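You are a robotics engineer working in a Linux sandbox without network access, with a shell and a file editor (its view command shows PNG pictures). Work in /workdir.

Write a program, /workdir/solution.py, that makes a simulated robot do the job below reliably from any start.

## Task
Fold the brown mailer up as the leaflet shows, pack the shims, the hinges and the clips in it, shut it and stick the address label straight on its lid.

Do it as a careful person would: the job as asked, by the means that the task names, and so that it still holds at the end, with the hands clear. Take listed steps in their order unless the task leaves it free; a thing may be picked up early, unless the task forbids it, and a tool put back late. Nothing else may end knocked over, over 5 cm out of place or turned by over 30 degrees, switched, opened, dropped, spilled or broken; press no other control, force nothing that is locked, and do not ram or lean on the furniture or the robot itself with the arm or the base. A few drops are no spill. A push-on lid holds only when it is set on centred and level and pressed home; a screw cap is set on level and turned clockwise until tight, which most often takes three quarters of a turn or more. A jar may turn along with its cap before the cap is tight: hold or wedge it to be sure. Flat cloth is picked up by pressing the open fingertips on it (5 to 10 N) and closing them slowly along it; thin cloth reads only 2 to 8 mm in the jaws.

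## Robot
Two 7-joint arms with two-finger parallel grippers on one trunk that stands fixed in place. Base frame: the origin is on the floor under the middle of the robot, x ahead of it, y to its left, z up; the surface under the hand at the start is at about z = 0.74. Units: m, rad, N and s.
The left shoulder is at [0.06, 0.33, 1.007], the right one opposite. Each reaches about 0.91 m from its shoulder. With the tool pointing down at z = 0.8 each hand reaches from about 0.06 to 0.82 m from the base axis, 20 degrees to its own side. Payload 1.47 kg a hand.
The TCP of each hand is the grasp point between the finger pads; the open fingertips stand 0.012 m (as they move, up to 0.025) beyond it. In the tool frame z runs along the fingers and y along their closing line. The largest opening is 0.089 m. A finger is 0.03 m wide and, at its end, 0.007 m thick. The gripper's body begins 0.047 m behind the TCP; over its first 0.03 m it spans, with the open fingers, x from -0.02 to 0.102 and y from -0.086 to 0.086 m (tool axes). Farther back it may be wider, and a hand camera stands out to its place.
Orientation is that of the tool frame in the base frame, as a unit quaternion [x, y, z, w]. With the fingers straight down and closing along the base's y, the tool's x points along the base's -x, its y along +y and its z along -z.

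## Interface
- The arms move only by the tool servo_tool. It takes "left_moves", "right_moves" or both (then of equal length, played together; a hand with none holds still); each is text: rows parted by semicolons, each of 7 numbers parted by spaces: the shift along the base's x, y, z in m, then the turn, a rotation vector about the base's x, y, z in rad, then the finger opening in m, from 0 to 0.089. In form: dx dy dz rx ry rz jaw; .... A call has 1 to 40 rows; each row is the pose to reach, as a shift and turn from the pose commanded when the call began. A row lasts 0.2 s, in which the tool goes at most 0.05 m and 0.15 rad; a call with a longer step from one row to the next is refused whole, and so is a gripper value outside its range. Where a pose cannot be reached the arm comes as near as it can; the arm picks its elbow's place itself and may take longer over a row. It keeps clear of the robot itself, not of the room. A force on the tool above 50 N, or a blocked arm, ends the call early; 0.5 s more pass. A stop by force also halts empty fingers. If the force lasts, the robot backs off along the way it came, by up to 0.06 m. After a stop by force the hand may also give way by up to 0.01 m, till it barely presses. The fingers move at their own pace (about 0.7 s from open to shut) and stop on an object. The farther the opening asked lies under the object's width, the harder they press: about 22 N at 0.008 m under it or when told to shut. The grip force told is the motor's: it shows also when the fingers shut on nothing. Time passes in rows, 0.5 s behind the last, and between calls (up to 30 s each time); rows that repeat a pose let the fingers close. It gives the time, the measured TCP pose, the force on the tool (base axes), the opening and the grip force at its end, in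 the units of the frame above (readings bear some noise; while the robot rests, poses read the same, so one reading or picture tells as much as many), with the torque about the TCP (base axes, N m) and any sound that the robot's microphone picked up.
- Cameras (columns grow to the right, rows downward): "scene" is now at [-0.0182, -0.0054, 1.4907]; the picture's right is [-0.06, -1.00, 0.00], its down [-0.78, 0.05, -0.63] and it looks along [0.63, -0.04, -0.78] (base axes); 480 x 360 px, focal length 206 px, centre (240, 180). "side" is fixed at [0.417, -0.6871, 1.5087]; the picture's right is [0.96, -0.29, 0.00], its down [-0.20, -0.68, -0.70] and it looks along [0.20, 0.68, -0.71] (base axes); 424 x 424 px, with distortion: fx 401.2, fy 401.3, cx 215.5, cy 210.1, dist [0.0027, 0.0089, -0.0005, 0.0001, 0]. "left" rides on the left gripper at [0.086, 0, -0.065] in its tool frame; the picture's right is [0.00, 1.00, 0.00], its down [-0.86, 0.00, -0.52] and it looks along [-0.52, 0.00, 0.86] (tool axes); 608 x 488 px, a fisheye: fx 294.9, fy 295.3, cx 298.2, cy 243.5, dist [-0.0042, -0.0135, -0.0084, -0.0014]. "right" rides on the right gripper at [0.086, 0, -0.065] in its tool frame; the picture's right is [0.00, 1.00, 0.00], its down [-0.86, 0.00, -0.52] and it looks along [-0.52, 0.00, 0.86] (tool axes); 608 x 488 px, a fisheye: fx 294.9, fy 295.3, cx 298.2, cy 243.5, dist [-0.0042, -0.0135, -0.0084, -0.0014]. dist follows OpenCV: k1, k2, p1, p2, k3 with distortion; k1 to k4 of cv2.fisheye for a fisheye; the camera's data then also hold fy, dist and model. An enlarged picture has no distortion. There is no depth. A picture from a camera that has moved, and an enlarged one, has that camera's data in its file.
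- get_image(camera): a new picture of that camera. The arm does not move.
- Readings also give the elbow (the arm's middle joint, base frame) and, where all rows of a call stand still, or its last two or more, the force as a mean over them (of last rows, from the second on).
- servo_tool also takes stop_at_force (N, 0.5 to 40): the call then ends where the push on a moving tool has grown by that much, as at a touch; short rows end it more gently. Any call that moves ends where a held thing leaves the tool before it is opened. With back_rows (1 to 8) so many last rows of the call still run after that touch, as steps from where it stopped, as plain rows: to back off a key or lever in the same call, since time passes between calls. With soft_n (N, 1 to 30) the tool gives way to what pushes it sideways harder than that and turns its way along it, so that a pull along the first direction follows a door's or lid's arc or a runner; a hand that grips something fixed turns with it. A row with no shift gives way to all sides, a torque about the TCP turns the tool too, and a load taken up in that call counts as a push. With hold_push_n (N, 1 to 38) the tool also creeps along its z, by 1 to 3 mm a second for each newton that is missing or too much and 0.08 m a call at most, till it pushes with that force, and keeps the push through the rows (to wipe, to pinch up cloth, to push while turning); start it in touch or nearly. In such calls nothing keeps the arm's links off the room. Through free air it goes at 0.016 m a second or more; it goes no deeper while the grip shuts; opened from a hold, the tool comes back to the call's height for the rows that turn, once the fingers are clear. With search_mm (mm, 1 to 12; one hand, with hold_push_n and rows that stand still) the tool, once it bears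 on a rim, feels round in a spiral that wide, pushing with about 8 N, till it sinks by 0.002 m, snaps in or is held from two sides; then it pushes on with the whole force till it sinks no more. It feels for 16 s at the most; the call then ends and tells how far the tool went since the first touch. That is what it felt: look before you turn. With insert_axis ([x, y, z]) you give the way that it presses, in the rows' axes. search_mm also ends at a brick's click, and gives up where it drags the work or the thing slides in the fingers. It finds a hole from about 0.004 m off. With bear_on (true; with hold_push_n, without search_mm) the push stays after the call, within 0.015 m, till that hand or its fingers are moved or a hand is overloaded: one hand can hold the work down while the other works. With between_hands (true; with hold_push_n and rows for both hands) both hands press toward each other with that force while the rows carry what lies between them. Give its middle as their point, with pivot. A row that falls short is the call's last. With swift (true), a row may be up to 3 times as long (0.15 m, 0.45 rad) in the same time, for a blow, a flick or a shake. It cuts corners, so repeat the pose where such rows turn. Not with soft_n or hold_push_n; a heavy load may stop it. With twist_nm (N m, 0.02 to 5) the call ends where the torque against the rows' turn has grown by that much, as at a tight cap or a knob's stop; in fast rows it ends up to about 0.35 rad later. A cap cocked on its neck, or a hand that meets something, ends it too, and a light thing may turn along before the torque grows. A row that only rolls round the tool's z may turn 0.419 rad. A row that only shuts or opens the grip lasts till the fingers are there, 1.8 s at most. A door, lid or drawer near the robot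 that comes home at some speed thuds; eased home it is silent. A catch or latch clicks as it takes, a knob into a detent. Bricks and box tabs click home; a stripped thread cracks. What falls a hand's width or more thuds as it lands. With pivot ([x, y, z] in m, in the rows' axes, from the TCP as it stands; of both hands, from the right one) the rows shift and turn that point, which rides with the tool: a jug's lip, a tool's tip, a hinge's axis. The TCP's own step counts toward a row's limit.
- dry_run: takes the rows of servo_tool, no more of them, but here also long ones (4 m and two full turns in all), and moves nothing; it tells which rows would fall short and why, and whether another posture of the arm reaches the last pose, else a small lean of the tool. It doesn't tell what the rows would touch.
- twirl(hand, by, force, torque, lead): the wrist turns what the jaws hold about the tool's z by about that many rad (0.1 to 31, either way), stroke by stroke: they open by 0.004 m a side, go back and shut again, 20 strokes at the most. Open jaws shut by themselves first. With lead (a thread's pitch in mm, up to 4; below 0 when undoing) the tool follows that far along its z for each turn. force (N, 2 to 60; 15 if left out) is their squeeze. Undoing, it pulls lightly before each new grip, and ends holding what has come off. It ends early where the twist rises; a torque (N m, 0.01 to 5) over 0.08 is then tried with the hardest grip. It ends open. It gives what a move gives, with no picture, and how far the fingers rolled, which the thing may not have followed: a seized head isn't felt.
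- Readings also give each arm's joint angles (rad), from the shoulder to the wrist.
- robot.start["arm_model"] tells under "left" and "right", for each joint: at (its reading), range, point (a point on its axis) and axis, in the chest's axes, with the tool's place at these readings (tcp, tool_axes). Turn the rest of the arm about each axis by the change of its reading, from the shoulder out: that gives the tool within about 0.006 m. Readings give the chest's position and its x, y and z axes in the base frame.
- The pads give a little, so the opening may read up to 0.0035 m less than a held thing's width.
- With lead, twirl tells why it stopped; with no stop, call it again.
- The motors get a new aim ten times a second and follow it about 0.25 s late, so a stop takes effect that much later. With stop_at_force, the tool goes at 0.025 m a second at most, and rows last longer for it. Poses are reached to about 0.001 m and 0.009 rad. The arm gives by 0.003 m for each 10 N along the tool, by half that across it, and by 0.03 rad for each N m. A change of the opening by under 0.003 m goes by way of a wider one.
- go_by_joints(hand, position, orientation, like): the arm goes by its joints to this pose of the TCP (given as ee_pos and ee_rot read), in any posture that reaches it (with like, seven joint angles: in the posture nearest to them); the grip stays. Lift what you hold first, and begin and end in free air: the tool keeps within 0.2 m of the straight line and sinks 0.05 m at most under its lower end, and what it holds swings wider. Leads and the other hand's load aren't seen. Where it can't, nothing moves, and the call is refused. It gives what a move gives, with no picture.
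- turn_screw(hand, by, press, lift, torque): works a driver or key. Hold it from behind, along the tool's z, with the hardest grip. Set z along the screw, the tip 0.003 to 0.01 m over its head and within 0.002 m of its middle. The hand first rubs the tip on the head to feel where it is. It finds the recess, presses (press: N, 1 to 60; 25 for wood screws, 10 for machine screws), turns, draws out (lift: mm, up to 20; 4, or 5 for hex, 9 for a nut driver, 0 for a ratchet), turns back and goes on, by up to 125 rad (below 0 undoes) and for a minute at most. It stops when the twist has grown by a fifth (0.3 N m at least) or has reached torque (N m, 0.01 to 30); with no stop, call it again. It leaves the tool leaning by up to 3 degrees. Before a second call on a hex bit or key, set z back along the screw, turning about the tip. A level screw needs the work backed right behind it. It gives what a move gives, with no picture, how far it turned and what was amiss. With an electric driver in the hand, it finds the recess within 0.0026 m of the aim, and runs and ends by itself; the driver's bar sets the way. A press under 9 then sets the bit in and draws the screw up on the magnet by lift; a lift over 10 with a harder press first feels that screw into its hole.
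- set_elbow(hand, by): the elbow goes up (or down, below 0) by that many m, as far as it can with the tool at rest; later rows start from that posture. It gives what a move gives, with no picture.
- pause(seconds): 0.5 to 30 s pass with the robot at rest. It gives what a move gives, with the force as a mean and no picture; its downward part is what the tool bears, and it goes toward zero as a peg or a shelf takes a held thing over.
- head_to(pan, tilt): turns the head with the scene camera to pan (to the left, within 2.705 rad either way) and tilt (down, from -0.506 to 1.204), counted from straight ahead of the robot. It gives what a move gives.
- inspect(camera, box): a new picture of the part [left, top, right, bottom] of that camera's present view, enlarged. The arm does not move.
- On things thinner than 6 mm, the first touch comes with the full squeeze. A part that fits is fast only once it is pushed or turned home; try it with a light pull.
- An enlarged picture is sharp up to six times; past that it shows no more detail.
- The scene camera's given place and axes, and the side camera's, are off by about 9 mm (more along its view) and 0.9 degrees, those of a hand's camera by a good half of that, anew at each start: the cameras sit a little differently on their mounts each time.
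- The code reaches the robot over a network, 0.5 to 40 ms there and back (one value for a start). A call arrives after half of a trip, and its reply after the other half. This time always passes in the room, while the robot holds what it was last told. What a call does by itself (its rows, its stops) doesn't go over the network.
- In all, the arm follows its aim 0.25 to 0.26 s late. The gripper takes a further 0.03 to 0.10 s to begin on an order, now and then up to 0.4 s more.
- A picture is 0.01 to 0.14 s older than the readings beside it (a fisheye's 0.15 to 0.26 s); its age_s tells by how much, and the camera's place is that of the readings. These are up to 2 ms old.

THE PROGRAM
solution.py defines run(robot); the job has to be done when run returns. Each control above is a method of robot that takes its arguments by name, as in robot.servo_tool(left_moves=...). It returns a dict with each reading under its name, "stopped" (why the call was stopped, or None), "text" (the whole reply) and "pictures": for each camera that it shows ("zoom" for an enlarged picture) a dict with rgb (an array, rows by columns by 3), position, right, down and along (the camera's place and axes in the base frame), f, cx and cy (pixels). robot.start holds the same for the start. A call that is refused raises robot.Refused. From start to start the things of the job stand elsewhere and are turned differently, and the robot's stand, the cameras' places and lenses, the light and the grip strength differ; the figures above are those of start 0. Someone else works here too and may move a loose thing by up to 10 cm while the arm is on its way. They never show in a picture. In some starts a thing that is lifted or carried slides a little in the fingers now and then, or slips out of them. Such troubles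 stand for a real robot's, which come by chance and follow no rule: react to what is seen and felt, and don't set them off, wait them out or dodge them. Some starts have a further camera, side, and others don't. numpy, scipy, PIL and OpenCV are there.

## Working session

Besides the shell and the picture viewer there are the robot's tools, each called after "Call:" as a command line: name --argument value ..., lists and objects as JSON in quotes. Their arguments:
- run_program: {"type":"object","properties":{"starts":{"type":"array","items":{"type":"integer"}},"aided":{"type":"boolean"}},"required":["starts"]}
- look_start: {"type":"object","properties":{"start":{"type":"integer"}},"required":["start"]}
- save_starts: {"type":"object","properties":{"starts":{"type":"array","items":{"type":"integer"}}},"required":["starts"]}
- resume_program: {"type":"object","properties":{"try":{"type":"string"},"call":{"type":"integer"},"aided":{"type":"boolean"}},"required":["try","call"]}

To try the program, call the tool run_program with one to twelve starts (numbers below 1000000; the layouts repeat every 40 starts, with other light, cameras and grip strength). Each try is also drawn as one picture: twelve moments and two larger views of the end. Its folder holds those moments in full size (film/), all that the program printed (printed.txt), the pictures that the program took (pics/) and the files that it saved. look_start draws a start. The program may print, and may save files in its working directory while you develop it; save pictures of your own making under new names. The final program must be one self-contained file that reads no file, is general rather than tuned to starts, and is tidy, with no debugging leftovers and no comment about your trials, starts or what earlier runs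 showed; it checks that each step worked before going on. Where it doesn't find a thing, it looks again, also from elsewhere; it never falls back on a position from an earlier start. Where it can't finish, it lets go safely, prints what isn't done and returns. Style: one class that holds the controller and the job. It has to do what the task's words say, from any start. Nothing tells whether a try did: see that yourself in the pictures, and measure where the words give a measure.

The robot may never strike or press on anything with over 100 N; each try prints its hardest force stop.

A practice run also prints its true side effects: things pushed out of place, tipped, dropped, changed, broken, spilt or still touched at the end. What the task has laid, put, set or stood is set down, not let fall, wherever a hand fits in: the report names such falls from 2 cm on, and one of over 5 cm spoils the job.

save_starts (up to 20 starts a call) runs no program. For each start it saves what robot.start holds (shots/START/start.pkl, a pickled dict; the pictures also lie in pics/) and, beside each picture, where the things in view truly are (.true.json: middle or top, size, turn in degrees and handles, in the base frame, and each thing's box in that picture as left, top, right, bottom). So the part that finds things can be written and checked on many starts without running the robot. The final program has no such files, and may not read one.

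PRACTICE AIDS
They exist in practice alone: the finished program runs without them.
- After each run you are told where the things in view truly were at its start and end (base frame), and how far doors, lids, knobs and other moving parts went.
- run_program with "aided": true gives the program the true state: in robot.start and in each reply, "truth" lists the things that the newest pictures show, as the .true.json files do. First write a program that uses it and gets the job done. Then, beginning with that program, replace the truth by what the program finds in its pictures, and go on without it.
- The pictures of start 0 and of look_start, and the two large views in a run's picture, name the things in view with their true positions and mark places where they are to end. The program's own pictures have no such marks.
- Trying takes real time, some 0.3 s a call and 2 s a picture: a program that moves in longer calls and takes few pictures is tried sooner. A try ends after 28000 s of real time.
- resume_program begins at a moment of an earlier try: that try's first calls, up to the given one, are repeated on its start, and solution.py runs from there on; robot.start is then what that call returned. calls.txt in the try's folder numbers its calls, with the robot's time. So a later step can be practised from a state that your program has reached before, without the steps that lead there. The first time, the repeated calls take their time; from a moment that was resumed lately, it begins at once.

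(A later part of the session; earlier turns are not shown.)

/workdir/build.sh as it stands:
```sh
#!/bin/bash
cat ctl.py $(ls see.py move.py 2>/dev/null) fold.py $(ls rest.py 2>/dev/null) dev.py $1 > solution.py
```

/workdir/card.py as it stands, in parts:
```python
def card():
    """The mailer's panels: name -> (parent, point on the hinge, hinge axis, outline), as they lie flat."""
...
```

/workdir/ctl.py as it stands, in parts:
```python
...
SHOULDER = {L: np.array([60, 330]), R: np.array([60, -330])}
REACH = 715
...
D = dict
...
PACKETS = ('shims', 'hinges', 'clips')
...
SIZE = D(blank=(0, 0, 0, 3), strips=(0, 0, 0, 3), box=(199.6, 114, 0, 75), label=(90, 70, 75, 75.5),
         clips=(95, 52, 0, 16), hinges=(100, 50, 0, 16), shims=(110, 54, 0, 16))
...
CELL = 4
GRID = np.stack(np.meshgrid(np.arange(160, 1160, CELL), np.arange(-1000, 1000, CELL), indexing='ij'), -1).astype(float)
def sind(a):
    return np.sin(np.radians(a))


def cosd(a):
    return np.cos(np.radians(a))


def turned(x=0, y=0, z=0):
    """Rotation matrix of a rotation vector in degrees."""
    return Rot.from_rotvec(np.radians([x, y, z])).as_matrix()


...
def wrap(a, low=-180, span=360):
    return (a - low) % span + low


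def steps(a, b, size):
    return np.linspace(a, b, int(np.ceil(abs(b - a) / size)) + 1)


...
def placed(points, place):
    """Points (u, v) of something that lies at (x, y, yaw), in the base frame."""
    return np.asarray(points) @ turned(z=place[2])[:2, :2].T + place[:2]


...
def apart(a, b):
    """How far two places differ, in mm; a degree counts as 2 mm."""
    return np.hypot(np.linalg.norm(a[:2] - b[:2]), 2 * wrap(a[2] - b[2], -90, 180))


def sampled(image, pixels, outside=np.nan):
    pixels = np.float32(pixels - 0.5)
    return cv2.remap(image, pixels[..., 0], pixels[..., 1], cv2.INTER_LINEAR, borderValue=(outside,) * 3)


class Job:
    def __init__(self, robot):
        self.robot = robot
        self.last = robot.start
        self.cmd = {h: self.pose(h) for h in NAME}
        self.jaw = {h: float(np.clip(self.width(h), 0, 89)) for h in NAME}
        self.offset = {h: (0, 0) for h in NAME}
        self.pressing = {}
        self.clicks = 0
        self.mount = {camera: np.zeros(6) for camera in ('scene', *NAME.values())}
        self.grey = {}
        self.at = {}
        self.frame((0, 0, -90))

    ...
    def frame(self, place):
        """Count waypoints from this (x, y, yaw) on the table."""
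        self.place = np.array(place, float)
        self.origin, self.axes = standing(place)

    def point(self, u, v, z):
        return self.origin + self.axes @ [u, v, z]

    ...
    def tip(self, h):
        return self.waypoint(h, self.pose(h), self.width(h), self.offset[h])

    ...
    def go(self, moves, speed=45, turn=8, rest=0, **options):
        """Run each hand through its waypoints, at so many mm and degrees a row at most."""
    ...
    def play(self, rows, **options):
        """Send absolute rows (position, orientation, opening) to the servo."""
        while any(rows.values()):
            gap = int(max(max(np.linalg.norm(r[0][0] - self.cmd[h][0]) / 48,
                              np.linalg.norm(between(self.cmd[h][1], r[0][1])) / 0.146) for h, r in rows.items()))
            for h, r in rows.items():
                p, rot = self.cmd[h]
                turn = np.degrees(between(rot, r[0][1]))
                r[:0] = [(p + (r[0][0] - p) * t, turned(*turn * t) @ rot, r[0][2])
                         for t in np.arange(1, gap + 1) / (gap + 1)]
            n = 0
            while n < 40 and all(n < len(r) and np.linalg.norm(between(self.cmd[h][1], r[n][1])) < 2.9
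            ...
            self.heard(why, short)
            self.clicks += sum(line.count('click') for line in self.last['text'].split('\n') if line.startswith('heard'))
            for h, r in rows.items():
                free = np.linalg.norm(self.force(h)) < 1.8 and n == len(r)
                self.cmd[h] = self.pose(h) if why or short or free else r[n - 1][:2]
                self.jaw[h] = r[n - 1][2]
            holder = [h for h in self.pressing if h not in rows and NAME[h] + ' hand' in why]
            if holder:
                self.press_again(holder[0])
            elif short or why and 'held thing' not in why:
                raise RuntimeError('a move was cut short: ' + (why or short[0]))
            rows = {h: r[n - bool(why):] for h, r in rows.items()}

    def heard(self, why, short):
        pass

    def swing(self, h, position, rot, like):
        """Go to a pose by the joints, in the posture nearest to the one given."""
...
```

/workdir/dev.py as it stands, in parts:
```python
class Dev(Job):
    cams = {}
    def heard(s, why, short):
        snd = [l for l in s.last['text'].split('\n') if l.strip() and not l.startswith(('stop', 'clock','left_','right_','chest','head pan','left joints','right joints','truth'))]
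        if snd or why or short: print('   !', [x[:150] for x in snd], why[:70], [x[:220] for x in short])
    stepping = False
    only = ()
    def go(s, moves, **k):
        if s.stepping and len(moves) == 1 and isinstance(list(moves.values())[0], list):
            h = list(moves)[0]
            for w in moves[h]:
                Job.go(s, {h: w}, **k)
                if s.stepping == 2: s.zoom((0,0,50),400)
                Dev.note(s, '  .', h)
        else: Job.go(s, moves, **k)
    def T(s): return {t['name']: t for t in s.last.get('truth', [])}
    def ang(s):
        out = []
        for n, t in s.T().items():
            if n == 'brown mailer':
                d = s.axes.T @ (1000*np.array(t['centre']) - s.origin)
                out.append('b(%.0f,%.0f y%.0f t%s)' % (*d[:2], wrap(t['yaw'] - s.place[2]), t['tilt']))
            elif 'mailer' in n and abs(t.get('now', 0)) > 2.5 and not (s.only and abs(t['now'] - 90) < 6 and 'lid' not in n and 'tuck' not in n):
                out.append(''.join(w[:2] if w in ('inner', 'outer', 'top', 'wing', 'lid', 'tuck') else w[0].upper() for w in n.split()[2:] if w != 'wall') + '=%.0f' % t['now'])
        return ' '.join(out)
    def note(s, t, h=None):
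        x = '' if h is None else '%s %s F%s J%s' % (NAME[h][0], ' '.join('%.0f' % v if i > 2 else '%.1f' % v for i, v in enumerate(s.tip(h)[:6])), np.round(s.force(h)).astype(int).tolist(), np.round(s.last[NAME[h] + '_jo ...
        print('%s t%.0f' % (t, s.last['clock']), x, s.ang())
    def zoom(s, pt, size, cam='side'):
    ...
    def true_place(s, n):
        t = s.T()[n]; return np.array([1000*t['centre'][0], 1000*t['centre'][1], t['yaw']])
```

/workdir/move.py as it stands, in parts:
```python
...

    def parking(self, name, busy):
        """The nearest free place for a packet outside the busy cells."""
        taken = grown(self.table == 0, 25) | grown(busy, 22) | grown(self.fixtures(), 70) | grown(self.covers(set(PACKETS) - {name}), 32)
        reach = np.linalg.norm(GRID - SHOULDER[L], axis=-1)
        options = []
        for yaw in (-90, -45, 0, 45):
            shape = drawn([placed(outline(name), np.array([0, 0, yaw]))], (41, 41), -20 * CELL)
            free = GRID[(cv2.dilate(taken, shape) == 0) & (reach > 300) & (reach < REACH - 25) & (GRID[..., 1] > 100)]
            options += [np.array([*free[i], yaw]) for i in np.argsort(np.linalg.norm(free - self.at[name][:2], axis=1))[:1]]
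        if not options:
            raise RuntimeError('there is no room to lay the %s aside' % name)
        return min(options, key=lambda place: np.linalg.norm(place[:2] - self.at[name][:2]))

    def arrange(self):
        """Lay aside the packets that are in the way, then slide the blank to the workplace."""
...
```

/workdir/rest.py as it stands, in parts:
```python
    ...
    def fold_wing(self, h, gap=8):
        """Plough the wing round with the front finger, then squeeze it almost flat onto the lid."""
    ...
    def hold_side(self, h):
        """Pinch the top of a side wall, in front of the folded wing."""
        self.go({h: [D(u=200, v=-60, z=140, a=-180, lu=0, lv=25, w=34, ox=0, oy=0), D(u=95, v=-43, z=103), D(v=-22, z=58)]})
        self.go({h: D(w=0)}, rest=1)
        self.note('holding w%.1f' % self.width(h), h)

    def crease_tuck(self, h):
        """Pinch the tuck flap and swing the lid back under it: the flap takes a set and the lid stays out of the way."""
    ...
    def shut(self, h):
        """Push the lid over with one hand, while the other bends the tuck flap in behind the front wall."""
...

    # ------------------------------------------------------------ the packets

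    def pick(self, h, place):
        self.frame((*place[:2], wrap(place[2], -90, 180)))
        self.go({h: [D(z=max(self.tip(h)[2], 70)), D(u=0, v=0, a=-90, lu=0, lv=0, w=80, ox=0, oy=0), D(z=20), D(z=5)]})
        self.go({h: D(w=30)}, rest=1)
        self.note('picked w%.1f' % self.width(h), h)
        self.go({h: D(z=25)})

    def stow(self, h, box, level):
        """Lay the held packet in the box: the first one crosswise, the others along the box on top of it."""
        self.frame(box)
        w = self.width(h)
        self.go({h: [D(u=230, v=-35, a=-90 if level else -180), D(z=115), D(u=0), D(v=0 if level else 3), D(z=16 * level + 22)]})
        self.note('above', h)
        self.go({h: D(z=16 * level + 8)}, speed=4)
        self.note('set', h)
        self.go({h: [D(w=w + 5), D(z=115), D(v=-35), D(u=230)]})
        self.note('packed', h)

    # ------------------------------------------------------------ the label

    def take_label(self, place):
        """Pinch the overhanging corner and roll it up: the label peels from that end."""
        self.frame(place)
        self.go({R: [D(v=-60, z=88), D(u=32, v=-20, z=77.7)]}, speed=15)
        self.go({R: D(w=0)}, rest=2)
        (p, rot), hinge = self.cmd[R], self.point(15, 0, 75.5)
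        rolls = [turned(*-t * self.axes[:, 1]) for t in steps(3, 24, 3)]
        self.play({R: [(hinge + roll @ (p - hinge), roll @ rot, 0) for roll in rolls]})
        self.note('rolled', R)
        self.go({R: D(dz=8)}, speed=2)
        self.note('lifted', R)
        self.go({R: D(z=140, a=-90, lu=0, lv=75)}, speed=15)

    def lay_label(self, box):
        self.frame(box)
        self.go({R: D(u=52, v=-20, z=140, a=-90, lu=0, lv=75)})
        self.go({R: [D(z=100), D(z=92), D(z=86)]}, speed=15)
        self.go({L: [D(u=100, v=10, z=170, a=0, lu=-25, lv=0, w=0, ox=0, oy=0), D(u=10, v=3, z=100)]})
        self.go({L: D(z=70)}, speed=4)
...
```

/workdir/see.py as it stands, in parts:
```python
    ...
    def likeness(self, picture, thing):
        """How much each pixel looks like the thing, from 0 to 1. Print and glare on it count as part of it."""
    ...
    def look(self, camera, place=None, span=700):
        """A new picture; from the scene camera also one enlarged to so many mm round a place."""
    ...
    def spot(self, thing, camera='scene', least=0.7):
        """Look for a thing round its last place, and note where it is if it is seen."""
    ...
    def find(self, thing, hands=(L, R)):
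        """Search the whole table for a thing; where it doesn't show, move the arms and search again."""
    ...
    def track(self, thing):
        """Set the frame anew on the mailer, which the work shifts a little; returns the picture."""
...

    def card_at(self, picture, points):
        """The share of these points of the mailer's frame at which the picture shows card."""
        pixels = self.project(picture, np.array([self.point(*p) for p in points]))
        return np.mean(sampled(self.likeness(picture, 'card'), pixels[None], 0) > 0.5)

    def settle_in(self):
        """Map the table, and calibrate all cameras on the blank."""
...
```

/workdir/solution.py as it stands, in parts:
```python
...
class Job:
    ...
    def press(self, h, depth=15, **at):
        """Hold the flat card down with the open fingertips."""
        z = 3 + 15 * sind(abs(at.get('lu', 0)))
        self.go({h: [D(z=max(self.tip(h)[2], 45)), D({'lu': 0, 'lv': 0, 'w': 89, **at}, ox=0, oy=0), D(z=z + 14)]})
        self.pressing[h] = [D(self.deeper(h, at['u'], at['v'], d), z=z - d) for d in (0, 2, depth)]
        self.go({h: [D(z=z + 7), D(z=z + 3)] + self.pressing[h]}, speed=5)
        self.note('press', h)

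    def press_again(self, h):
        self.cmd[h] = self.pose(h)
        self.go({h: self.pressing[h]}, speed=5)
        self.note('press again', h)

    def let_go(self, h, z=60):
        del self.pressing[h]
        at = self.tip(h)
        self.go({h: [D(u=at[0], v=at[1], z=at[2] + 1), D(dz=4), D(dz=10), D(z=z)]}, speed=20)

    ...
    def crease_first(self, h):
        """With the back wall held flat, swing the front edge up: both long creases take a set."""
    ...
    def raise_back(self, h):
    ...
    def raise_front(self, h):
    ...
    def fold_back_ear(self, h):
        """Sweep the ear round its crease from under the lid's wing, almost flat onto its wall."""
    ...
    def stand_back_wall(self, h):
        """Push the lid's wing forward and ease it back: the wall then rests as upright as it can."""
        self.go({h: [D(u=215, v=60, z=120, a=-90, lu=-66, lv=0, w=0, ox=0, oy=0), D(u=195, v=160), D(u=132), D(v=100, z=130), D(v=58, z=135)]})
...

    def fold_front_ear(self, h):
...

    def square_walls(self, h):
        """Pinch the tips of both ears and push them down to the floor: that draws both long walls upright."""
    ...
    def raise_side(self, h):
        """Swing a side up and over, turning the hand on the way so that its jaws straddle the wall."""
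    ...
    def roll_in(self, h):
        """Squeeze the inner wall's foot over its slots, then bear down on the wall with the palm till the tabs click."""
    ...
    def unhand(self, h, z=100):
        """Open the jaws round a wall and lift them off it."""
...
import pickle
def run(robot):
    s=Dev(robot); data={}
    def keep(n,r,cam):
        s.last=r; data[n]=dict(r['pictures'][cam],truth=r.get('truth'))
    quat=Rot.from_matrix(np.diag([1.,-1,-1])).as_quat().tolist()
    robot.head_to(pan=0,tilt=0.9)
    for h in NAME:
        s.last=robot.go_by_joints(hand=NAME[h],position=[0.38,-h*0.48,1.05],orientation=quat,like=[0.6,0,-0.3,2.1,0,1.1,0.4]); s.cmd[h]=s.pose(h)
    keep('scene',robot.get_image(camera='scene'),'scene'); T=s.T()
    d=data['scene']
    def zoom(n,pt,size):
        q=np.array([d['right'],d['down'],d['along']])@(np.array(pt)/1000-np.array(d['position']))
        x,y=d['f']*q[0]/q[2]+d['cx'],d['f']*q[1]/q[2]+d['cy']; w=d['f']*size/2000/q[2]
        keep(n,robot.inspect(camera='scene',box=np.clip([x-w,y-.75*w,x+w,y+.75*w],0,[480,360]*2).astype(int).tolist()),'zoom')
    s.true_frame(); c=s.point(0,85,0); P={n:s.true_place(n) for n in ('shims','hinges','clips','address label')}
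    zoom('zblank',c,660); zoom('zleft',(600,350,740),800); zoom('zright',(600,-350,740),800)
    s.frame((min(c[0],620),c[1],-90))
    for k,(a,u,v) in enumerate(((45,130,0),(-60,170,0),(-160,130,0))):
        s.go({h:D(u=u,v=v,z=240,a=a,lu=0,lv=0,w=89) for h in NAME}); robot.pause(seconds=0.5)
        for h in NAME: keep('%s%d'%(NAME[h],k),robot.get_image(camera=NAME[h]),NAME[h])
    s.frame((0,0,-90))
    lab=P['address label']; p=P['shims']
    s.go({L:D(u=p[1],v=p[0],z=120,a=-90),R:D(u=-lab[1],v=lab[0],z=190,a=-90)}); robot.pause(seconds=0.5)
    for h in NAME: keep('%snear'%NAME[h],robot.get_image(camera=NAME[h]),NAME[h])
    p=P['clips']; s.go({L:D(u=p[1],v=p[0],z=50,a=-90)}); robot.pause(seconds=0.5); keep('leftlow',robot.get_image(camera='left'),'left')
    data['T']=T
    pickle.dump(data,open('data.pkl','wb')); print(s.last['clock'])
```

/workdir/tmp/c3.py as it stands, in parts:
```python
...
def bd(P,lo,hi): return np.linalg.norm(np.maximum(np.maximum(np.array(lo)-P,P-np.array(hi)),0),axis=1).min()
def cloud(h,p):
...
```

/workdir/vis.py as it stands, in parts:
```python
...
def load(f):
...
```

View /workdir/tmp/m.png

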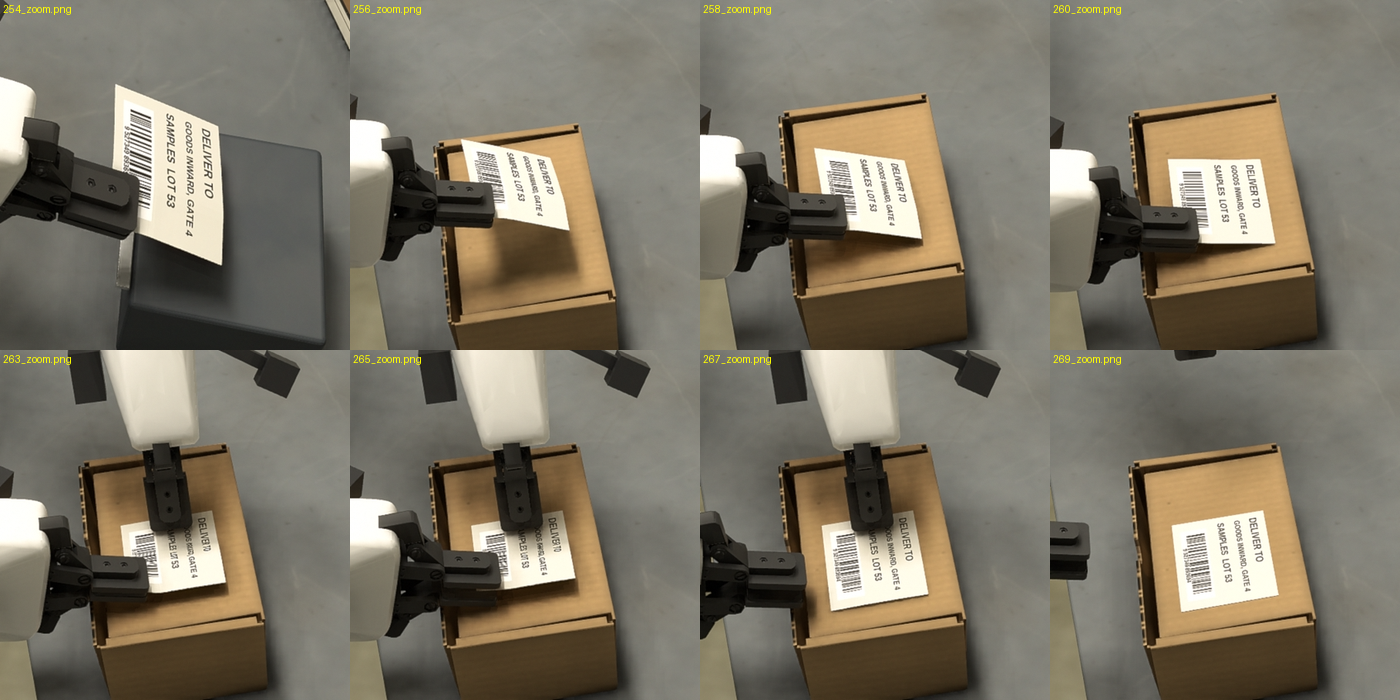

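```bash
cd /workdir && cat runs/057*/printed.txt | cut -c1-110 | tail -22; sed -i '/^for phi in/,$d' tmp/c3.py && cat >> tmp/c3.py <<'E'
for w in (50,54,58,60):
    print(w,next(z for z in range(5,130) if min(bd(g,(-100,-57,0),(100,-54,73.7)) for g in cloud(L,[0,0,z,-90,0,0,w,0,0]).values())>0))
E
python3 tmp/c3.py
```

```text
gable t342 r -1.9 3.8 148.8 -90 -1 21 F[7, -5, 29] J[-0.1, 0.6, -0.7] b(-2,-20 y0 t0) tuF=110 li=19 Lliwi=75 R
   ! ['stops so far: 1, the hardest at 57 N'] stopped in row 6 (right hand): the force on the tool passed its 
Traceback (most recent call last):
  File "solution.py", line 521, in run
    s.shut(R)
    ~~~~~~^^^
  File "solution.py", line 428, in shut
    self.go({h: [both(t, 116, 36, 40) for t in (52, 57, 62)]}, speed=8, turn=5)
    ~~~~~~~^^^^^^^^^^^^^^^^^^^^^^^^^^^^^^^^^^^^^^^^^^^^^^^^^^^^^^^^^^^^^^^^^^^^
  File "solution.py", line 474, in go
    else: Job.go(s, moves, **k)
          ~~~~~~^^^^^^^^^^^^^^^
  File "solution.py", line 135, in go
    return self.play({h: r + r[-1:] * rest for h, r in rows.items()}, **options)
           ~~~~~~~~~^^^^^^^^^^^^^^^^^^^^^^^^^^^^^^^^^^^^^^^^^^^^^^^^^^^^^^^^^^^^
  File "solution.py", line 170, in play
    raise Trouble('a move was cut short: ' + (why or short[0]))
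<run_path>.Trouble: a move was cut short: stopped in row 6 (right hand): the force on the tool passed its limi
50 24
54 27
58 30
60 30
```

```bash
cd /workdir && cat runs/057*/printed.txt | cut -c1-90 | grep -E "^(picked|above|set|packed)"; python3 - <<'E'
import json,glob
for f in glob.glob('shots/0/pics/*scene.true.json'):
    d=json.load(open(f))
    for k,v in d.items():
        if k!='things': print(k,v)
    for t in d['things']:
        if t['name'] in('clips','shims','address label'): print(t)
E
```

```text
picked w51.5 t284 l 0.3 -1.3 7.4 -90 0 -0 F[0, -1, 0] J[-0.8, 0.7, 0.3] b(6,-442 y-93 t0) 
above t293 l 0.3 3.2 23.9 -180 -0 0 F[-1, 1, -2] J[-1.1, 1.1, -1.9] b(0,0 y0 t0) Lin=97 Lt
set t294 l 0.4 3.1 9.7 -180 -0 0 F[0, 0, -1] J[-1.1, 1.1, -1.9] b(0,0 y0 t0) Lin=97 Lto=82
packed t297 l 229.7 -35.8 116.1 -180 -0 0 F[0, 0, 0] J[-1.0, 1.3, -2.2] b(0,0 y0 t0) Lto=8
picked w50.4 t305 l -0.4 0.3 6.3 -90 0 -0 F[0, 0, 0] J[-0.7, 0.9, 0.4] b(-147,-343 y-91 t0
above t311 l 0.3 0.5 41.5 -90 -1 -0 F[1, 0, -2] J[-0.8, 0.9, -0.4] b(0,0 y0 t0) Lin=97 Lto
set t312 l 0.5 -0.4 25.4 -90 -1 -0 F[0, 0, 3] J[-0.8, 0.9, -0.4] b(0,0 y0 t0) Lin=97 Lto=8
packed t315 l 229.2 -35.0 114.2 -90 -1 -0 F[-1, -1, -1] J[-0.7, 1.0, -0.9] b(0,0 y0 t0) Lt
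picked w54.1 t321 l -0.0 0.9 7.2 -90 0 -0 F[0, 0, 0] J[-0.7, 0.9, 0.2] b(-128,-443 y-91 t0
above t327 l -0.0 0.7 57.2 -90 -0 -0 F[0, -1, -2] J[-0.8, 1.0, -0.5] b(0,0 y0 t0) Lto=82 L
set t328 l -0.3 -0.3 42.8 -90 -0 -0 F[0, 0, -2] J[-0.8, 1.0, -0.4] b(0,0 y0 t0) Lin=97 Lto
packed t330 l 229.7 -36.1 114.6 -90 -0 -0 F[-1, -1, 0] J[-0.7, 1.0, -0.9] b(0,0 y0 t0) Lto
time_s 0.0
{'name': 'shims', 'centre': [0.638, 0.327, 0.748], 'size': [0.11, 0.054, 0.016], 'yaw': 102.0, 'tilt': 0, 'foot_top_z': [0.74, 0.756], 'box': [146, 164, 172, 179]}
{'name': 'clips', 'centre': [0.505, 0.257, 0.748], 'size': [0.095, 0.052, 0.016], 'yaw': -161.0, 'tilt': 0, 'foot_top_z': [0.74, 0.756], 'box': [162, 184, 179, 206]}
{'name': 'address label', 'centre': [0.646, -0.402, 0.815], 'size': [0.09, 0.07, 0.0], 'yaw': -117.0, 'tilt': 0, 'foot_top_z': [0.815, 0.816], 'box': [305, 146, 328, 161]}
```

```bash
cd /workdir && python3 - <<'E'
import re
s=open('rest.py').read()
s=s[:s.index('    # ------------------------------------------------------------ the packets')]
s+='''    # ------------------------------------------------------------ the packets

    def over(self, place):
        """Count waypoints from a packet's place; returns the least lean with which the left hand reaches it."""
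        self.frame((*place[:2], wrap(place[2], -135, 180)))
        inward = (SHOULDER[L] - place[:2]) @ self.axes[:2, :2]
        gap = lambda lean: np.linalg.norm(inward - 280 * sind(lean) * (1, -1))
        return min(itertools.product(range(-30, 31, 5), (-7, 0, 7)), key=lambda lean: max(gap(lean) - REACH, 0) + 0.1 * np.hypot(*lean))

    def holds(self, name):
        return abs(self.width(L) - SIZE[name][1]) < 6

    def pick(self, name):
        """Take a packet by its long sides, after a last look from just above it. Returns the height of the grip."""
        width = SIZE[name][1]
        for _ in tries('I cannot pick up the ' + name, 8):
            place = self.at[name]
            lu, lv = self.over(place)
            at, z = self.tip(L), max(7, 2 + 15 * sind(abs(lu)) + 30 * sind(abs(lv)))
            self.go({L: [D(z=max(at[2], 50 if np.hypot(*at[:2]) < 110 else 120)),
                         D(u=0, v=0, a=-90, lu=lu, lv=lv, w=width + 20, ox=0, oy=0), D(z=50)]})
            if not self.spot(name, 'left'):
                self.find(name)
            elif apart(place, self.at[name]) < 10:
                self.over(self.at[name][:2].tolist() + [0]) and 0
                if self.go({L: [D(u=0, v=0, z=35, a=-90, lu=lu, lv=lv), D(z=z)]}, stop_at_force=8):
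                    self.go({L: D(w=width - 14)}, rest=1)
                    self.note('picked %s w%.1f' % (name, self.width(L)), L)
                    if self.holds(name):
                        self.load = name
                        self.go({L: D(z=45)})
                        return z
                self.go({L: [D(w=width + 20), D(z=50)]})

    def set_down(self, name, z, play):
        """Lower the held packet and let go of it."""
        self.go({L: [D(z=z + 14), D(z=z + 6), D(z=z)]}, speed=15, rest=1)
        self.note('set', L)
        self.load = None
        self.go({L: [D(w=SIZE[name][1] + play), {}, D(z=120)]})

    def lay_aside(self, name, busy):
        z = self.pick(name)
        place = self.parking(name, busy, [self.place[2]] if z > 7 else (-90, -45, 0, 45))
        self.frame(place)
        self.go({L: D(u=0, v=0, a=-90)})
        self.set_down(name, z, 16)

    def pack(self):
        """Stack the packets along the box. The hand's links meet the walls just before the first one meets the floor."""
        for level, name in enumerate(PACKETS):
            for _ in tries('the %s do not stay in the box' % name):
                grip = self.pick(name)
                self.frame(self.at['mailer'])
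                self.go({L: [D(u=230, v=-35, a=-90), D(z=105), D(u=0), D(v=2)]})
                self.note('over box w%.1f' % self.width(L), L)
                self.set_down(name, grip + 4 + 16 * max(level, 1), 5)
                top = [(u, v, 19 + 16 * level) for u in range(-40, 41, 10) for v in range(-16, 21, 6)]
                share = self.shows(self.look('left'), name, top)
                self.note('packed %.2f' % share, L)
                self.go({L: [D(v=-35), D(u=230)]})
                if share > 0.4:
                    break
                self.find(name)
        self.done('pack')

    # ------------------------------------------------------------ the label

    def label_side(self):
        """From how many degrees right of the label's front the hand has the best reach and room."""
        right = self.table.any(0).argmax() * CELL + GRID[0, 0, 1]
        def cost(side):
            wrist = placed((32 + 265 * sind(side), -25 - 265 * cosd(side)), self.at['label'])
            r = np.linalg.norm(wrist - SHOULDER[R])
            return max(300 - r, 0, r - 620) + 2 * max(right - wrist[1], 0) + 0.3 * abs(side - 60) + 40 * (side < 45)
        return min(range(30, 91, 15), key=cost)

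    def take_label(self):
        """Pinch the overhanging corner and roll it up: the label peels from that end. Returns the grip, as a
        function of the shift along the fingers, their lean and the height."""
        for _ in tries('I cannot get hold of the label', 5):
            place = self.at['label']
            self.frame((*place[:2], wrap(place[2], -180, 180)))
            self.go({R: [D(z=max(self.tip(R)[2], 170)), D(u=0, v=0, a=0, lu=0, lv=0, w=89, ox=0, oy=0), D(z=130)]})
            if not self.spot('label', 'right'):
                self.find('label')
            elif apart(place, self.at['label']) < 10:
                break
        self.frame((*self.at['label'][:2], wrap(self.at['label'][2], -180, 180)))
        side = self.label_side()
        def grip(back, z, lean=75, shift=0):
            return D(u=32 + shift + (back - 2) * sind(side), v=-20 - 10 * sind(side) ** 2 - back * cosd(side), z=z,
                     a=90 - side, lu=-lean * sind(side), lv=lean * cosd(side))
        self.go({R: [D(grip(45, 150), w=30), grip(45, 90)]})
        self.go({R: grip(0, 77.7)}, speed=15)
        self.go({R: D(w=0)}, rest=2)
        self.note('pinch side %d w%.1f' % (side, self.width(R)), R)
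        (p, rot), hinge = self.cmd[R], self.point(15, 0, 75.5)
        rolls = [turned(*-t * self.axes[:, 1]) for t in steps(3, 21, 3)]
        self.play({R: [(hinge + roll @ (p - hinge), roll @ rot, 0) for roll in rolls]})
        self.note('rolled', R)
        self.go({R: D(dz=8)}, speed=2)
        self.note('lifted', R)
        self.go({R: grip(0, 140)}, speed=15)
        self.note('up', R)
        return grip

    def stick_label(self):
        """Lay the label a little right of the lid's middle, tack it with the left hand, then press it on all over."""
        grip = self.take_label()
        self.track('box')
        self.go({R: grip(0, 140, shift=20)})
        self.note('over', R)
        self.go({R: [grip(0, 100, shift=20), grip(0, 92, 70, 20), grip(0, 87, 65, 20)]}, speed=15, turn=3)
        self.note('laid', R)
        self.go({L: [D(u=100, v=10, z=170, a=0, lu=-25, lv=0, w=0, ox=0, oy=0), D(u=10, v=3, z=100)]})
        self.go({L: D(z=70)}, speed=4)
        self.note('tack', L)
        self.go({R: D(w=8)}, rest=2)
        self.go({R: grip(30, 95, 65, 20)}, speed=4)
        self.note('out', R)
        self.go({L: D(z=100), R: grip(90, 160, 65, 20)})
        self.go({L: D(a=-90, lu=0), R: D(u=280, v=-60, z=220, a=0, lu=0, lv=0)})
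        for v in (0, 23, -23):
            for u in (-10, 5, 20, 35, 50):
                z = 71.5 + 0.07 * v
                self.go({L: [D(u=-u, v=v, z=z + 8), D(z=z + 3), D(z=z - 5), {}, D(z=z + 8)]}, speed=15)
        self.go({L: D(u=-20, v=0, z=140, w=89)})
        self.at['label'] = goal = np.array([*placed((20, 0), self.place), self.place[2]])
        seen = self.spot('label', 'left')
        self.note('label %s %s' % (seen, np.round(self.at['label'] - goal, 1)))
        self.go({L: D(u=250, z=220)})
        if not seen or apart(self.at['label'], goal) > 20:
            raise RuntimeError('the label is not straight on the lid')
        self.done('label')

    # ------------------------------------------------------------ the job

    def fold_walls(self):
        """Raise the front and back walls and turn their ears in."""
        self.frame(self.at['mailer'])
        self.crease_first(L)
        self.track('strips')
        self.go({R: D(u=203, v=0, z=110, a=90)})
        self.press(R, u=203, v=0, a=90, lu=-10)
        self.go({L: D(u=150, v=60, z=140, a=-120, lu=-30, lv=0, ox=0, oy=0)})
        self.raise_back(L)
        self.fold_back_ear(L)
        self.raise_front(L)
        self.fold_front_ear(L)
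        self.let_go(R, 100)
        self.track('strips')
        self.go({L: [D(u=220, v=0, z=100), D(a=-90, lu=0)]})
        self.press(L, u=203, v=0, a=-90, lu=-10)
        self.go({R: [D(u=270, v=0, z=110), D(a=-90)]})
        self.fold_back_ear(R)
        self.stand_back_wall(R)
        self.go({R: D(u=210, v=0, z=110, lu=-30)})
        self.fold_front_ear(R)

    def fold_sides(self):
        """Roll each side over its ears until its tabs lock; the right hand ends holding the box."""
        self.go({R: D(u=270, v=0, z=80, a=-120)})
        self.raise_side(R)
        self.let_go(L, 100)
        self.square_walls(L)
        self.roll_in(R)
        self.unhand(L)
        self.go({L: [D(u=200), D(a=-150, lv=0)]})
        self.track('strips')
        self.raise_side(L)
        self.roll_in(L)

    def fold_lid(self):
        self.unhand(R)
        self.fold_wing(R)
        self.hold_side(R)
        self.unhand(L)
        self.track('box')
        self.fold_wing(L)
        self.crease_tuck(L)
        self.go({L: D(u=200, v=0, z=250, lv=0)})
        self.unhand(R, 120)
        self.go({R: D(u=300, v=-30, z=200, a=-90, lv=0), L: D(u=250)})
        self.track('box')
        self.done('fold')

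    def close(self):
        self.go({L: D(u=300, z=200)})
        self.track('box')
        self.shut(R)
        self.go({R: D(u=250, v=0, z=200, a=-90, lu=0, ox=0), L: D(u=250, z=200, lu=0, lv=0, oy=0)})
        self.done('shut')

    def done(self, step):
        self.todo.remove(step)
        self.note('DONE ' + step)

    def work(self):
        self.settle_in()
        self.arrange()
        self.fold_walls()
        self.fold_sides()
        self.fold_lid()
        self.pack()
        self.close()
        self.stick_label()
'''
s=s.replace("                self.over(self.at[name][:2].tolist() + [0]) and 0\n","                self.frame(self.place + (*(self.at[name] - place)[:2], wrap(self.at[name][2] - place[2], -90, 180)))\n")
open('rest.py','w').write(s)

s=open('ctl.py').read()
s=s.replace('''def sampled(''','''def tries(trouble, count=3):
    """Loop a few times; a loop that is not left by then ends the job."""
    yield from range(count)
    raise RuntimeError(trouble)


def sampled(''')
s=s.replace("""        self.clicks = 0
        self.mount""","""        self.clicks = 0
        self.load = None
        self.todo = ['fold', 'pack', 'shut', 'label']
        self.mount""")
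s=s.replace('''        """Send absolute rows (position, orientation, opening) to the servo."""
        while any(rows.values()):
''','''        """Send absolute rows (position, orientation, opening) to the servo; False if a touch that was asked for ends them."""
        for _ in tries('the arm is stopped again and again', 12):
''')
s=s.replace("""                self.press_again(holder[0])
            elif short""","""                self.press_again(holder[0])
            elif why and 'stop_at_force' in options:
                return False
            elif short""")
s=s.replace("""for h, r in rows.items()}

    def heard""","""for h, r in rows.items()}
            if not any(rows.values()):
                return True

    def heard""")
s=s.replace("""    def heard(self, why, short):
        pass

""","")
open('ctl.py','w').write(s)

s=open('see.py').read()
s=s.replace('''    def card_at(self, picture, points):
        """The share of these points of the mailer's frame at which the picture shows card."""''','''    def shows(self, picture, thing, points):
        """The share of these points (u, v, z) at which the picture has the thing's colour."""''').replace("self.likeness(picture, 'card'), pixels[None], 0)","self.likeness(picture, thing), pixels[None], 0)")
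open('see.py','w').write(s)

s=open('move.py').read()
s=s.replace("def parking(self, name, busy):","def parking(self, name, busy, yaws):").replace("for yaw in (-90, -45, 0, 45):","for yaw in yaws:")
open('move.py','w').write(s)

s=open('dev.py').read()
s=s.replace("""    cams = {}
""","""    cams = {}
    def log(s, *a):
        with open('log.txt', 'a') as f: print(*a, file=f)
    def seen(s, thing, place, share):
        n = dict(blank='brown mailer', strips='brown mailer', box='brown mailer', label='address label').get(thing, thing)
        try: t = s.true_place(n); e = '%s err %.1f %.1f %.1f' % (t.round().astype(int).tolist(), *(place - t)[:2], wrap(place[2] - t[2], -90, 180))
        except KeyError: e = str(place.round(1).tolist())
        s.log('   see', thing, '%.2f' % share, e)
""")
s=s.replace("print('   !',","s.log('   !',").replace("print('%s t%.0f'","s.log('%s t%.0f'")
s=s.replace("else: Job.go(s, moves, **k)","else: return Job.go(s, moves, **k)")
s=s.replace("""        return ' '.join(out)""","""        t = s.T().get('address label')
        if t and s.todo == ['label']: out = out[:1] + ['label', str(np.round(s.axes.T @ (1000*np.array(t['centre']) - s.origin)).astype(int).tolist()), 'y%.0f t%s' % (wrap(t['yaw'] - s.place[2]), t['tilt'])]
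        return ' '.join(out)""")
open('dev.py','w').write(s)
open('e4.py','w').write('''

def run(robot):
    import traceback
    s = Dev(robot); s.only = 1
    try: s.work()
    except Exception as e:
        s.log(traceback.format_exc()); s.note('FAIL', L); s.note('FAIL', R); print('FAIL', s.todo, str(e)[:150])
''')
E
./build.sh e4.py && python3 -c "import solution" && python3 -m pyflakes solution.py 2>/dev/null | head
```

```text
(no output)
```

Call:
run_program --starts '[0,31]' --aided true

```text
start 0: the program ran to its end; ended at 118 s after 109 calls; force stops 0; side effects: none; picture: runs/074_start0/film.png
truly, at the start (base frame, m): brown mailer middle [0.518, -0.03, 0.741], turned -86.0 degrees; shims middle [0.638, 0.327, 0.748], turned 102.0 degrees; brown mailer inside top [0.522, -0.029, 0.743], turned -86.0 degrees; hinges middle [0.754, 0.154, 0.748], turned -61.0 degrees; clips middle [0.505, 0.257, 0.748], turned -161.0 degrees; address label middle [0.646, -0.402, 0.815], turned -117.0 degrees; brown mailer left inner wall middle [0.501, 0.182, 0.741], turned to 0.0 degrees (shut 90.0, open 0.0); brown mailer left wall top middle [0.504, 0.144, 0.741], turned to 0.0 degrees (shut 90.0, open 0.0); brown mailer left outer wall middle [0.507, 0.104, 0.741], turned to -0.0 degrees (shut 90.0, open 0.0); brown mailer left front ear middle [0.419, 0.083, 0.741], turned to -0.0 degrees (shut 90.0, open 0.0); brown mailer right front ear middle [0.437, -0.156, 0.741], turned to -0.0 degrees (shut 90.0, open 0.0); brown mailer left back ear middle [0.598, 0.096, 0.741], turned to 0.0 degrees (shut 90.0, open 0.0); brown mailer right outer wall middle [0.528, -0.164, 0.741], turned to -0.0 degrees (shut 90.0, open 0.0); brown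 mailer right wall top middle [0.531, -0.203, 0.741], turned to 0.0 degrees (shut 90.0, open 0.0); brown mailer front wall middle [0.427, -0.037, 0.741], turned to 0.0 degrees (shut 90.0, open 0.0); brown mailer right inner wall middle [0.534, -0.242, 0.741], turned to 0.0 degrees (shut 90.0, open 0.0)
truly, at the end (base frame, m): brown mailer middle [0.518, -0.03, 0.741], turned -86.0 degrees; shims middle [0.689, 0.304, 0.748], turned 135.0 degrees; brown mailer inside top [0.522, -0.029, 0.743], turned -86.0 degrees; hinges middle [0.754, 0.154, 0.748], turned -61.0 degrees; clips middle [0.505, 0.375, 0.748], turned 180.0 degrees; address label middle [0.646, -0.402, 0.815], turned -117.0 degrees; brown mailer left lid wing middle [0.689, 0.098, 0.741], turned to 0.0 degrees (shut 90.0, open 0.0); brown mailer left back ear middle [0.598, 0.096, 0.741], turned to 0.0 degrees (shut 90.0, open 0.0); brown mailer lid middle [0.699, -0.016, 0.741], turned to -0.0 degrees (shut 90.0, open 0.0); brown mailer tuck flap middle [0.785, -0.009, 0.741], turned to -0.0 degrees (shut 90.0, open 0.0); brown mailer left inner wall middle [0.501, 0.182, 0.741], turned to 0.0 degrees (shut 90.0, open 0.0); brown mailer left wall top middle [0.504, 0.144, 0.741], turned to 0.0 degrees (shut 90.0, open 0.0); brown mailer left outer wall middle [0.507, 0.104, 0.741], turned to -0.0 degrees (shut 90.0, open 0.0); brown mailer back wall middle [0.609, -0.023, 0.741], turned to -0.0 degrees (shut 90.0, open 0.0); brown mailer right lid wing middle [0.707, -0.129, 0.741], turned to 0.0 degrees (shut 90.0, open 0.0); brown mailer left front ear middle [0.419, 0.083, 0.741], turned to -0.0 degrees (shut 90.0, open 0.0)
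truly, parts that move: brown mailer left inner wall turns from 90 (shut) to 0 (open) degrees: 0 at the start, 0 to 0 on the way, 0 at the end; brown mailer left wall top turns from 90 (shut) to 0 (open) degrees: 0 at the start, 0 to 0 on the way, 0 at the end; brown mailer left outer wall turns from 90 (shut) to 0 (open) degrees: -0 at the start, -0 to -0 on the way, -0 at the end; brown mailer left front ear turns from 90 (shut) to 0 (open) degrees: -0 at the start, -0 to -0 on the way, -0 at the end; brown mailer right front ear turns from 90 (shut) to 0 (open) degrees: -0 at the start, -0 to -0 on the way, -0 at the end; brown mailer left back ear turns from 90 (shut) to 0 (open) degrees: 0 at the start, 0 to 0 on the way, 0 at the end; brown mailer right outer wall turns from 90 (shut) to 0 (open) degrees: -0 at the start, -0 to -0 on the way, -0 at the end; brown mailer right wall top turns from 90 (shut) to 0 (open) degrees: 0 at the start, 0 to 0 on the way, 0 at the end
FAIL ['fold', 'pack', 'shut', 'label'] a move was cut short: left hand out of reach, approached as far as the arm can: row 15 (row 15: the arm is stretched; short by 0.044 m and 0.07 rad)

start 31: the program ran to its end; ended at 150 s after 125 calls; force stops 0; side effects: none; picture: runs/074_start31/film.png
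truly, at the start (base frame, m): brown mailer middle [0.504, 0.055, 0.741], turned -89.0 degrees; shims middle [0.717, 0.381, 0.748], turned 3.0 degrees; brown mailer inside top [0.508, 0.055, 0.743], turned -89.0 degrees; hinges middle [0.722, 0.263, 0.748], turned -23.0 degrees; clips middle [0.521, 0.446, 0.748], turned -92.0 degrees; address label middle [0.675, -0.265, 0.815], turned -98.0 degrees; brown mailer right front ear middle [0.415, -0.066, 0.741], turned to -0.0 degrees (shut 90.0, open 0.0); brown mailer right outer wall middle [0.506, -0.079, 0.741], turned to -0.0 degrees (shut 90.0, open 0.0); brown mailer right wall top middle [0.506, -0.119, 0.741], turned to 0.0 degrees (shut 90.0, open 0.0); brown mailer right inner wall middle [0.507, -0.157, 0.741], turned to 0.0 degrees (shut 90.0, open 0.0); brown mailer right back ear middle [0.596, -0.063, 0.741], turned to 0.0 degrees (shut 90.0, open 0.0); brown mailer front wall middle [0.413, 0.054, 0.741], turned to -0.0 degrees (shut 90.0, open 0.0); brown mailer left front ear middle [0.412, 0.174, 0.741], turned to -0.0 degrees (shut 90.0, open 0.0); brown mailer back wall middle [0.596, 0.056, 0.741], turned to -0.0 degrees (shut 90.0, open 0.0); brown mailer left inner wall middle [0.501, 0.268, 0.741], turned to 0.0 degrees (shut 90.0, open 0.0); brown mailer left wall top middle [0.502, 0.229, 0.741], turned to 0.0 degrees (shut 90.0, open 0.0)
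truly, at the end (base frame, m): brown mailer middle [0.504, 0.055, 0.741], turned -89.0 degrees; shims middle [0.729, 0.407, 0.748], turned 0.0 degrees; brown mailer inside top [0.508, 0.055, 0.743], turned -89.0 degrees; hinges middle [0.722, 0.263, 0.748], turned -23.0 degrees; clips middle [0.521, 0.472, 0.748], turned 0.0 degrees; address label middle [0.675, -0.265, 0.815], turned -98.0 degrees; brown mailer left lid wing middle [0.683, 0.171, 0.741], turned to 0.0 degrees (shut 90.0, open 0.0); brown mailer left back ear middle [0.592, 0.176, 0.741], turned to 0.0 degrees (shut 90.0, open 0.0); brown mailer left inner wall middle [0.501, 0.268, 0.741], turned to 0.0 degrees (shut 90.0, open 0.0); brown mailer lid middle [0.685, 0.058, 0.741], turned to -0.0 degrees (shut 90.0, open 0.0); brown mailer left wall top middle [0.502, 0.229, 0.741], turned to 0.0 degrees (shut 90.0, open 0.0); brown mailer tuck flap middle [0.772, 0.059, 0.741], turned to -0.0 degrees (shut 90.0, open 0.0); brown mailer left outer wall middle [0.502, 0.19, 0.741], turned to -0.0 degrees (shut 90.0, open 0.0); brown mailer back wall middle [0.596, 0.056, 0.741], turned to -0.0 degrees (shut 90.0, open 0.0); brown mailer left front ear middle [0.412, 0.174, 0.741], turned to -0.0 degrees (shut 90.0, open 0.0); brown mailer right lid wing middle [0.686, -0.056, 0.741], turned to 0.0 degrees (shut 90.0, open 0.0)
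truly, parts that move: brown mailer right front ear turns from 90 (shut) to 0 (open) degrees: -0 at the start, -0 to -0 on the way, -0 at the end; brown mailer right outer wall turns from 90 (shut) to 0 (open) degrees: -0 at the start, -0 to -0 on the way, -0 at the end; brown mailer right wall top turns from 90 (shut) to 0 (open) degrees: 0 at the start, 0 to 0 on the way, 0 at the end; brown mailer right inner wall turns from 90 (shut) to 0 (open) degrees: 0 at the start, 0 to 0 on the way, 0 at the end; brown mailer right back ear turns from 90 (shut) to 0 (open) degrees: 0 at the start, 0 to 0 on the way, 0 at the end; brown mailer front wall turns from 90 (shut) to 0 (open) degrees: -0 at the start, -0 to -0 on the way, -0 at the end; brown mailer left front ear turns from 90 (shut) to 0 (open) degrees: -0 at the start, -0 to -0 on the way, -0 at the end; brown mailer back wall turns from 90 (shut) to 0 (open) degrees: -0 at the start, -0 to -0 on the way, -0 at the end
FAIL ['fold', 'pack', 'shut', 'label'] a move was cut short: left hand out of reach, approached as far as the arm can: row 13 (row 13: the arm is stretched; short by 0.012 m and 0.0 rad)
```

```bash
cd /workdir; for d in runs/074*; do echo $d; cut -c1-220 $d/log.txt | grep -v "^    \(self\|return\|else\|~\|try\)" | tail -48; done
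```

```text
runs/074_start0
   see blank 0.89 [518, -30, -86] err 12.9 4.9 0.2
   see label 0.97 [646, -402, -117] err 0.4 -0.5 -0.5
   see blank 1.00 [518, -30, -86] err -1.0 -0.1 0.5
   see shims 1.00 [638, 327, 102] err -0.9 1.0 0.0
   see hinges 1.00 [754, 154, -61] err 0.4 0.1 0.6
   see clips 1.00 [505, 257, -161] err -0.8 0.4 0.1
   see shims 0.55 [628, 239, 101] err -2.7 7.7 -0.4
   see shims 1.00 [628, 239, 101] err -0.5 0.0 -0.3
   see shims 1.00 [628, 239, 101] err -1.4 0.3 -0.4
picked shims w53.9 t71 l -0.8 -0.9 8.8 -90 -0 -0 F[0, -1, -1] J[0.5, 0.8, -1.5] b(245,-156 y-7 t0)
set t75 l -0.4 0.9 8.6 -90 -0 -0 F[0, -1, -2] J[0.6, 1.0, -1.1] b(116,-356 y-41 t0)
   see blank 1.00 [518, -30, -86] err -1.0 -0.1 0.5
   see shims 1.00 [689, 304, 135] err -0.1 0.5 -0.2
   see hinges 1.00 [754, 154, -61] err 0.4 0.1 0.6
   see clips 1.00 [505, 257, -161] err -0.8 0.4 0.1
   see clips 0.95 [505, 257, -161] err -1.5 -0.3 -0.3
picked clips w52.2 t97 l 1.5 1.1 7.1 -90 -0 0 F[-1, 0, 0] J[0.2, 0.5, 0.4] b(-78,-276 y-105 t0)
set t100 l 0.7 -0.4 8.4 -90 0 -0 F[0, 0, -1] J[0.2, 0.5, -0.2] b(14,-406 y-86 t0)
   see blank 1.00 [518, -30, -86] err -1.0 -0.1 0.5
   see shims 1.00 [689, 304, 135] err -0.2 0.6 -0.2
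   see hinges 1.00 [754, 154, -61] err 0.4 0.1 0.6
   see clips 1.00 [505, 375, 180] err -0.4 0.5 0.6
   ! ['left hand out of reach, approached as far as the arm can: row 15 (row 15: the arm is stretched; short by 0.044 m and 0.07 rad)']  ['left hand out of reach, approached as far as the arm can: row 15 (row 15: the arm
Traceback (most recent call last):
  File "solution.py", line 1132, in run
  File "solution.py", line 1060, in work
  File "solution.py", line 385, in arrange
  File "solution.py", line 902, in lay_aside
    z = self.pick(name)
  File "solution.py", line 879, in pick
                 D(u=0, v=0, a=-90, lu=lu, lv=lv, w=width + 20, ox=0, oy=0), D(z=50)]})
                 ^^^^^^^^^^^^^^^^^^^^^^^^^^^^^^^^^^^^^^^^^^^^^^^^^^^^^^^^^^^^^^^^^^^^^^
  File "solution.py", line 1090, in go
  File "solution.py", line 222, in go
  File "solution.py", line 259, in play
    raise RuntimeError('a move was cut short: ' + (why or short[0]))
RuntimeError: a move was cut short: left hand out of reach, approached as far as the arm can: row 15 (row 15: the arm is stretched; short by 0.044 m and 0.07 rad)

FAIL t118 l 41.2 -15.8 289.7 -86 -5 0 F[-1, 0, 0] J[0.2, 1.7, -0.8] b(43,-296 y-26 t0)
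FAIL t118 r 379.3 -737.9 295.4 29 -0 0 F[0, 1, 0] J[-0.3, 1.4, -0.4] b(43,-296 y-26 t0)
runs/074_start31
   see blank 0.67 [504, 55, -89] err 10.2 16.1 -0.9
   see label 0.99 [675, -265, -98] err -0.1 -0.9 -0.3
   see blank 0.81 [504, 55, -89] err -0.7 0.1 -0.3
   see shims 1.00 [717, 381, 3] err 0.8 1.1 0.4
   see hinges 1.00 [722, 263, -23] err 0.7 0.7 -0.2
   see clips 1.00 [521, 446, -92] err -0.0 0.6 -0.4
   see clips 0.64 [521, 446, -92] err -1.1 -0.3 -0.0
   see clips 1.00 [521, 446, -92] err -0.0 0.6 -0.5
   see clips 0.66 [521, 446, -92] err -1.2 -0.2 0.0
   see clips 1.00 [521, 446, -92] err -0.1 0.7 -0.5
   see clips 0.64 [521, 446, -92] err -1.3 -0.3 0.1
   see clips 1.00 [521, 446, -92] err -0.0 0.6 -0.5
   see clips 0.71 [521, 446, -92] err -1.0 -0.6 0.1
picked clips w52.0 t98 l 0.1 0.7 8.2 -90 0 0 F[-1, 0, 0] J[-0.7, 0.7, -1.3] b(391,-3 y3 t0)
set t103 l -0.6 -0.5 8.7 -90 0 -0 F[0, 0, -2] J[-0.5, 0.6, 0.0] b(-16,-417 y-89 t0)
   see blank 0.81 [504, 55, -89] err -0.7 0.1 -0.3
   see shims 1.00 [717, 381, 3] err 0.8 1.1 0.4
   see hinges 1.00 [722, 263, -23] err 0.7 0.7 -0.1
   see clips 1.00 [521, 472, 0] err -0.0 0.3 1.0
   see shims 0.99 [717, 381, 3] err -0.8 -0.5 0.1
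picked shims w53.6 t127 l 0.6 0.5 8.9 -90 -0 -0 F[0, 0, 0] J[0.6, 1.0, -0.3] b(-229,-314 y-92 t0)
set t132 l 0.3 -1.0 9.5 -90 -0 0 F[0, 0, -1] J[0.6, 1.1, -0.4] b(-224,-353 y-89 t0)
   see blank 0.81 [504, 55, -89] err -0.7 0.1 -0.3
   see shims 1.00 [729, 407, 0] err 1.1 1.0 0.1
   see hinges 1.00 [722, 263, -23] err 0.7 0.7 -0.1
   see clips 1.00 [521, 472, 0] err -0.1 0.3 0.9
   ! ['left hand out of reach, approached as far as the arm can: row 13 (row 13: the arm is stretched; short by 0.012 m and 0.0 rad)']  ['left hand out of reach, approached as far as the arm can: row 13 (row 13: the arm 
Traceback (most recent call last):
  File "solution.py", line 1132, in run
  File "solution.py", line 1060, in work
  File "solution.py", line 385, in arrange
  File "solution.py", line 902, in lay_aside
    z = self.pick(name)
  File "solution.py", line 879, in pick
                 D(u=0, v=0, a=-90, lu=lu, lv=lv, w=width + 20, ox=0, oy=0), D(z=50)]})
                 ^^^^^^^^^^^^^^^^^^^^^^^^^^^^^^^^^^^^^^^^^^^^^^^^^^^^^^^^^^^^^^^^^^^^^^
  File "solution.py", line 1090, in go
  File "solution.py", line 222, in go
  File "solution.py", line 259, in play
    raise RuntimeError('a move was cut short: ' + (why or short[0]))
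RuntimeError: a move was cut short: left hand out of reach, approached as far as the arm can: row 13 (row 13: the arm is stretched; short by 0.012 m and 0.0 rad)

FAIL t150 l 11.9 2.1 291.2 -90 0 -0 F[0, 0, 0] J[0.4, 1.8, -0.4] b(-119,-278 y-66 t0)
FAIL t150 r -72.9 -904.8 297.0 67 -0 0 F[0, 0, -1] J[-0.3, 1.5, -0.4] b(-119,-278 y-66 t0)
```

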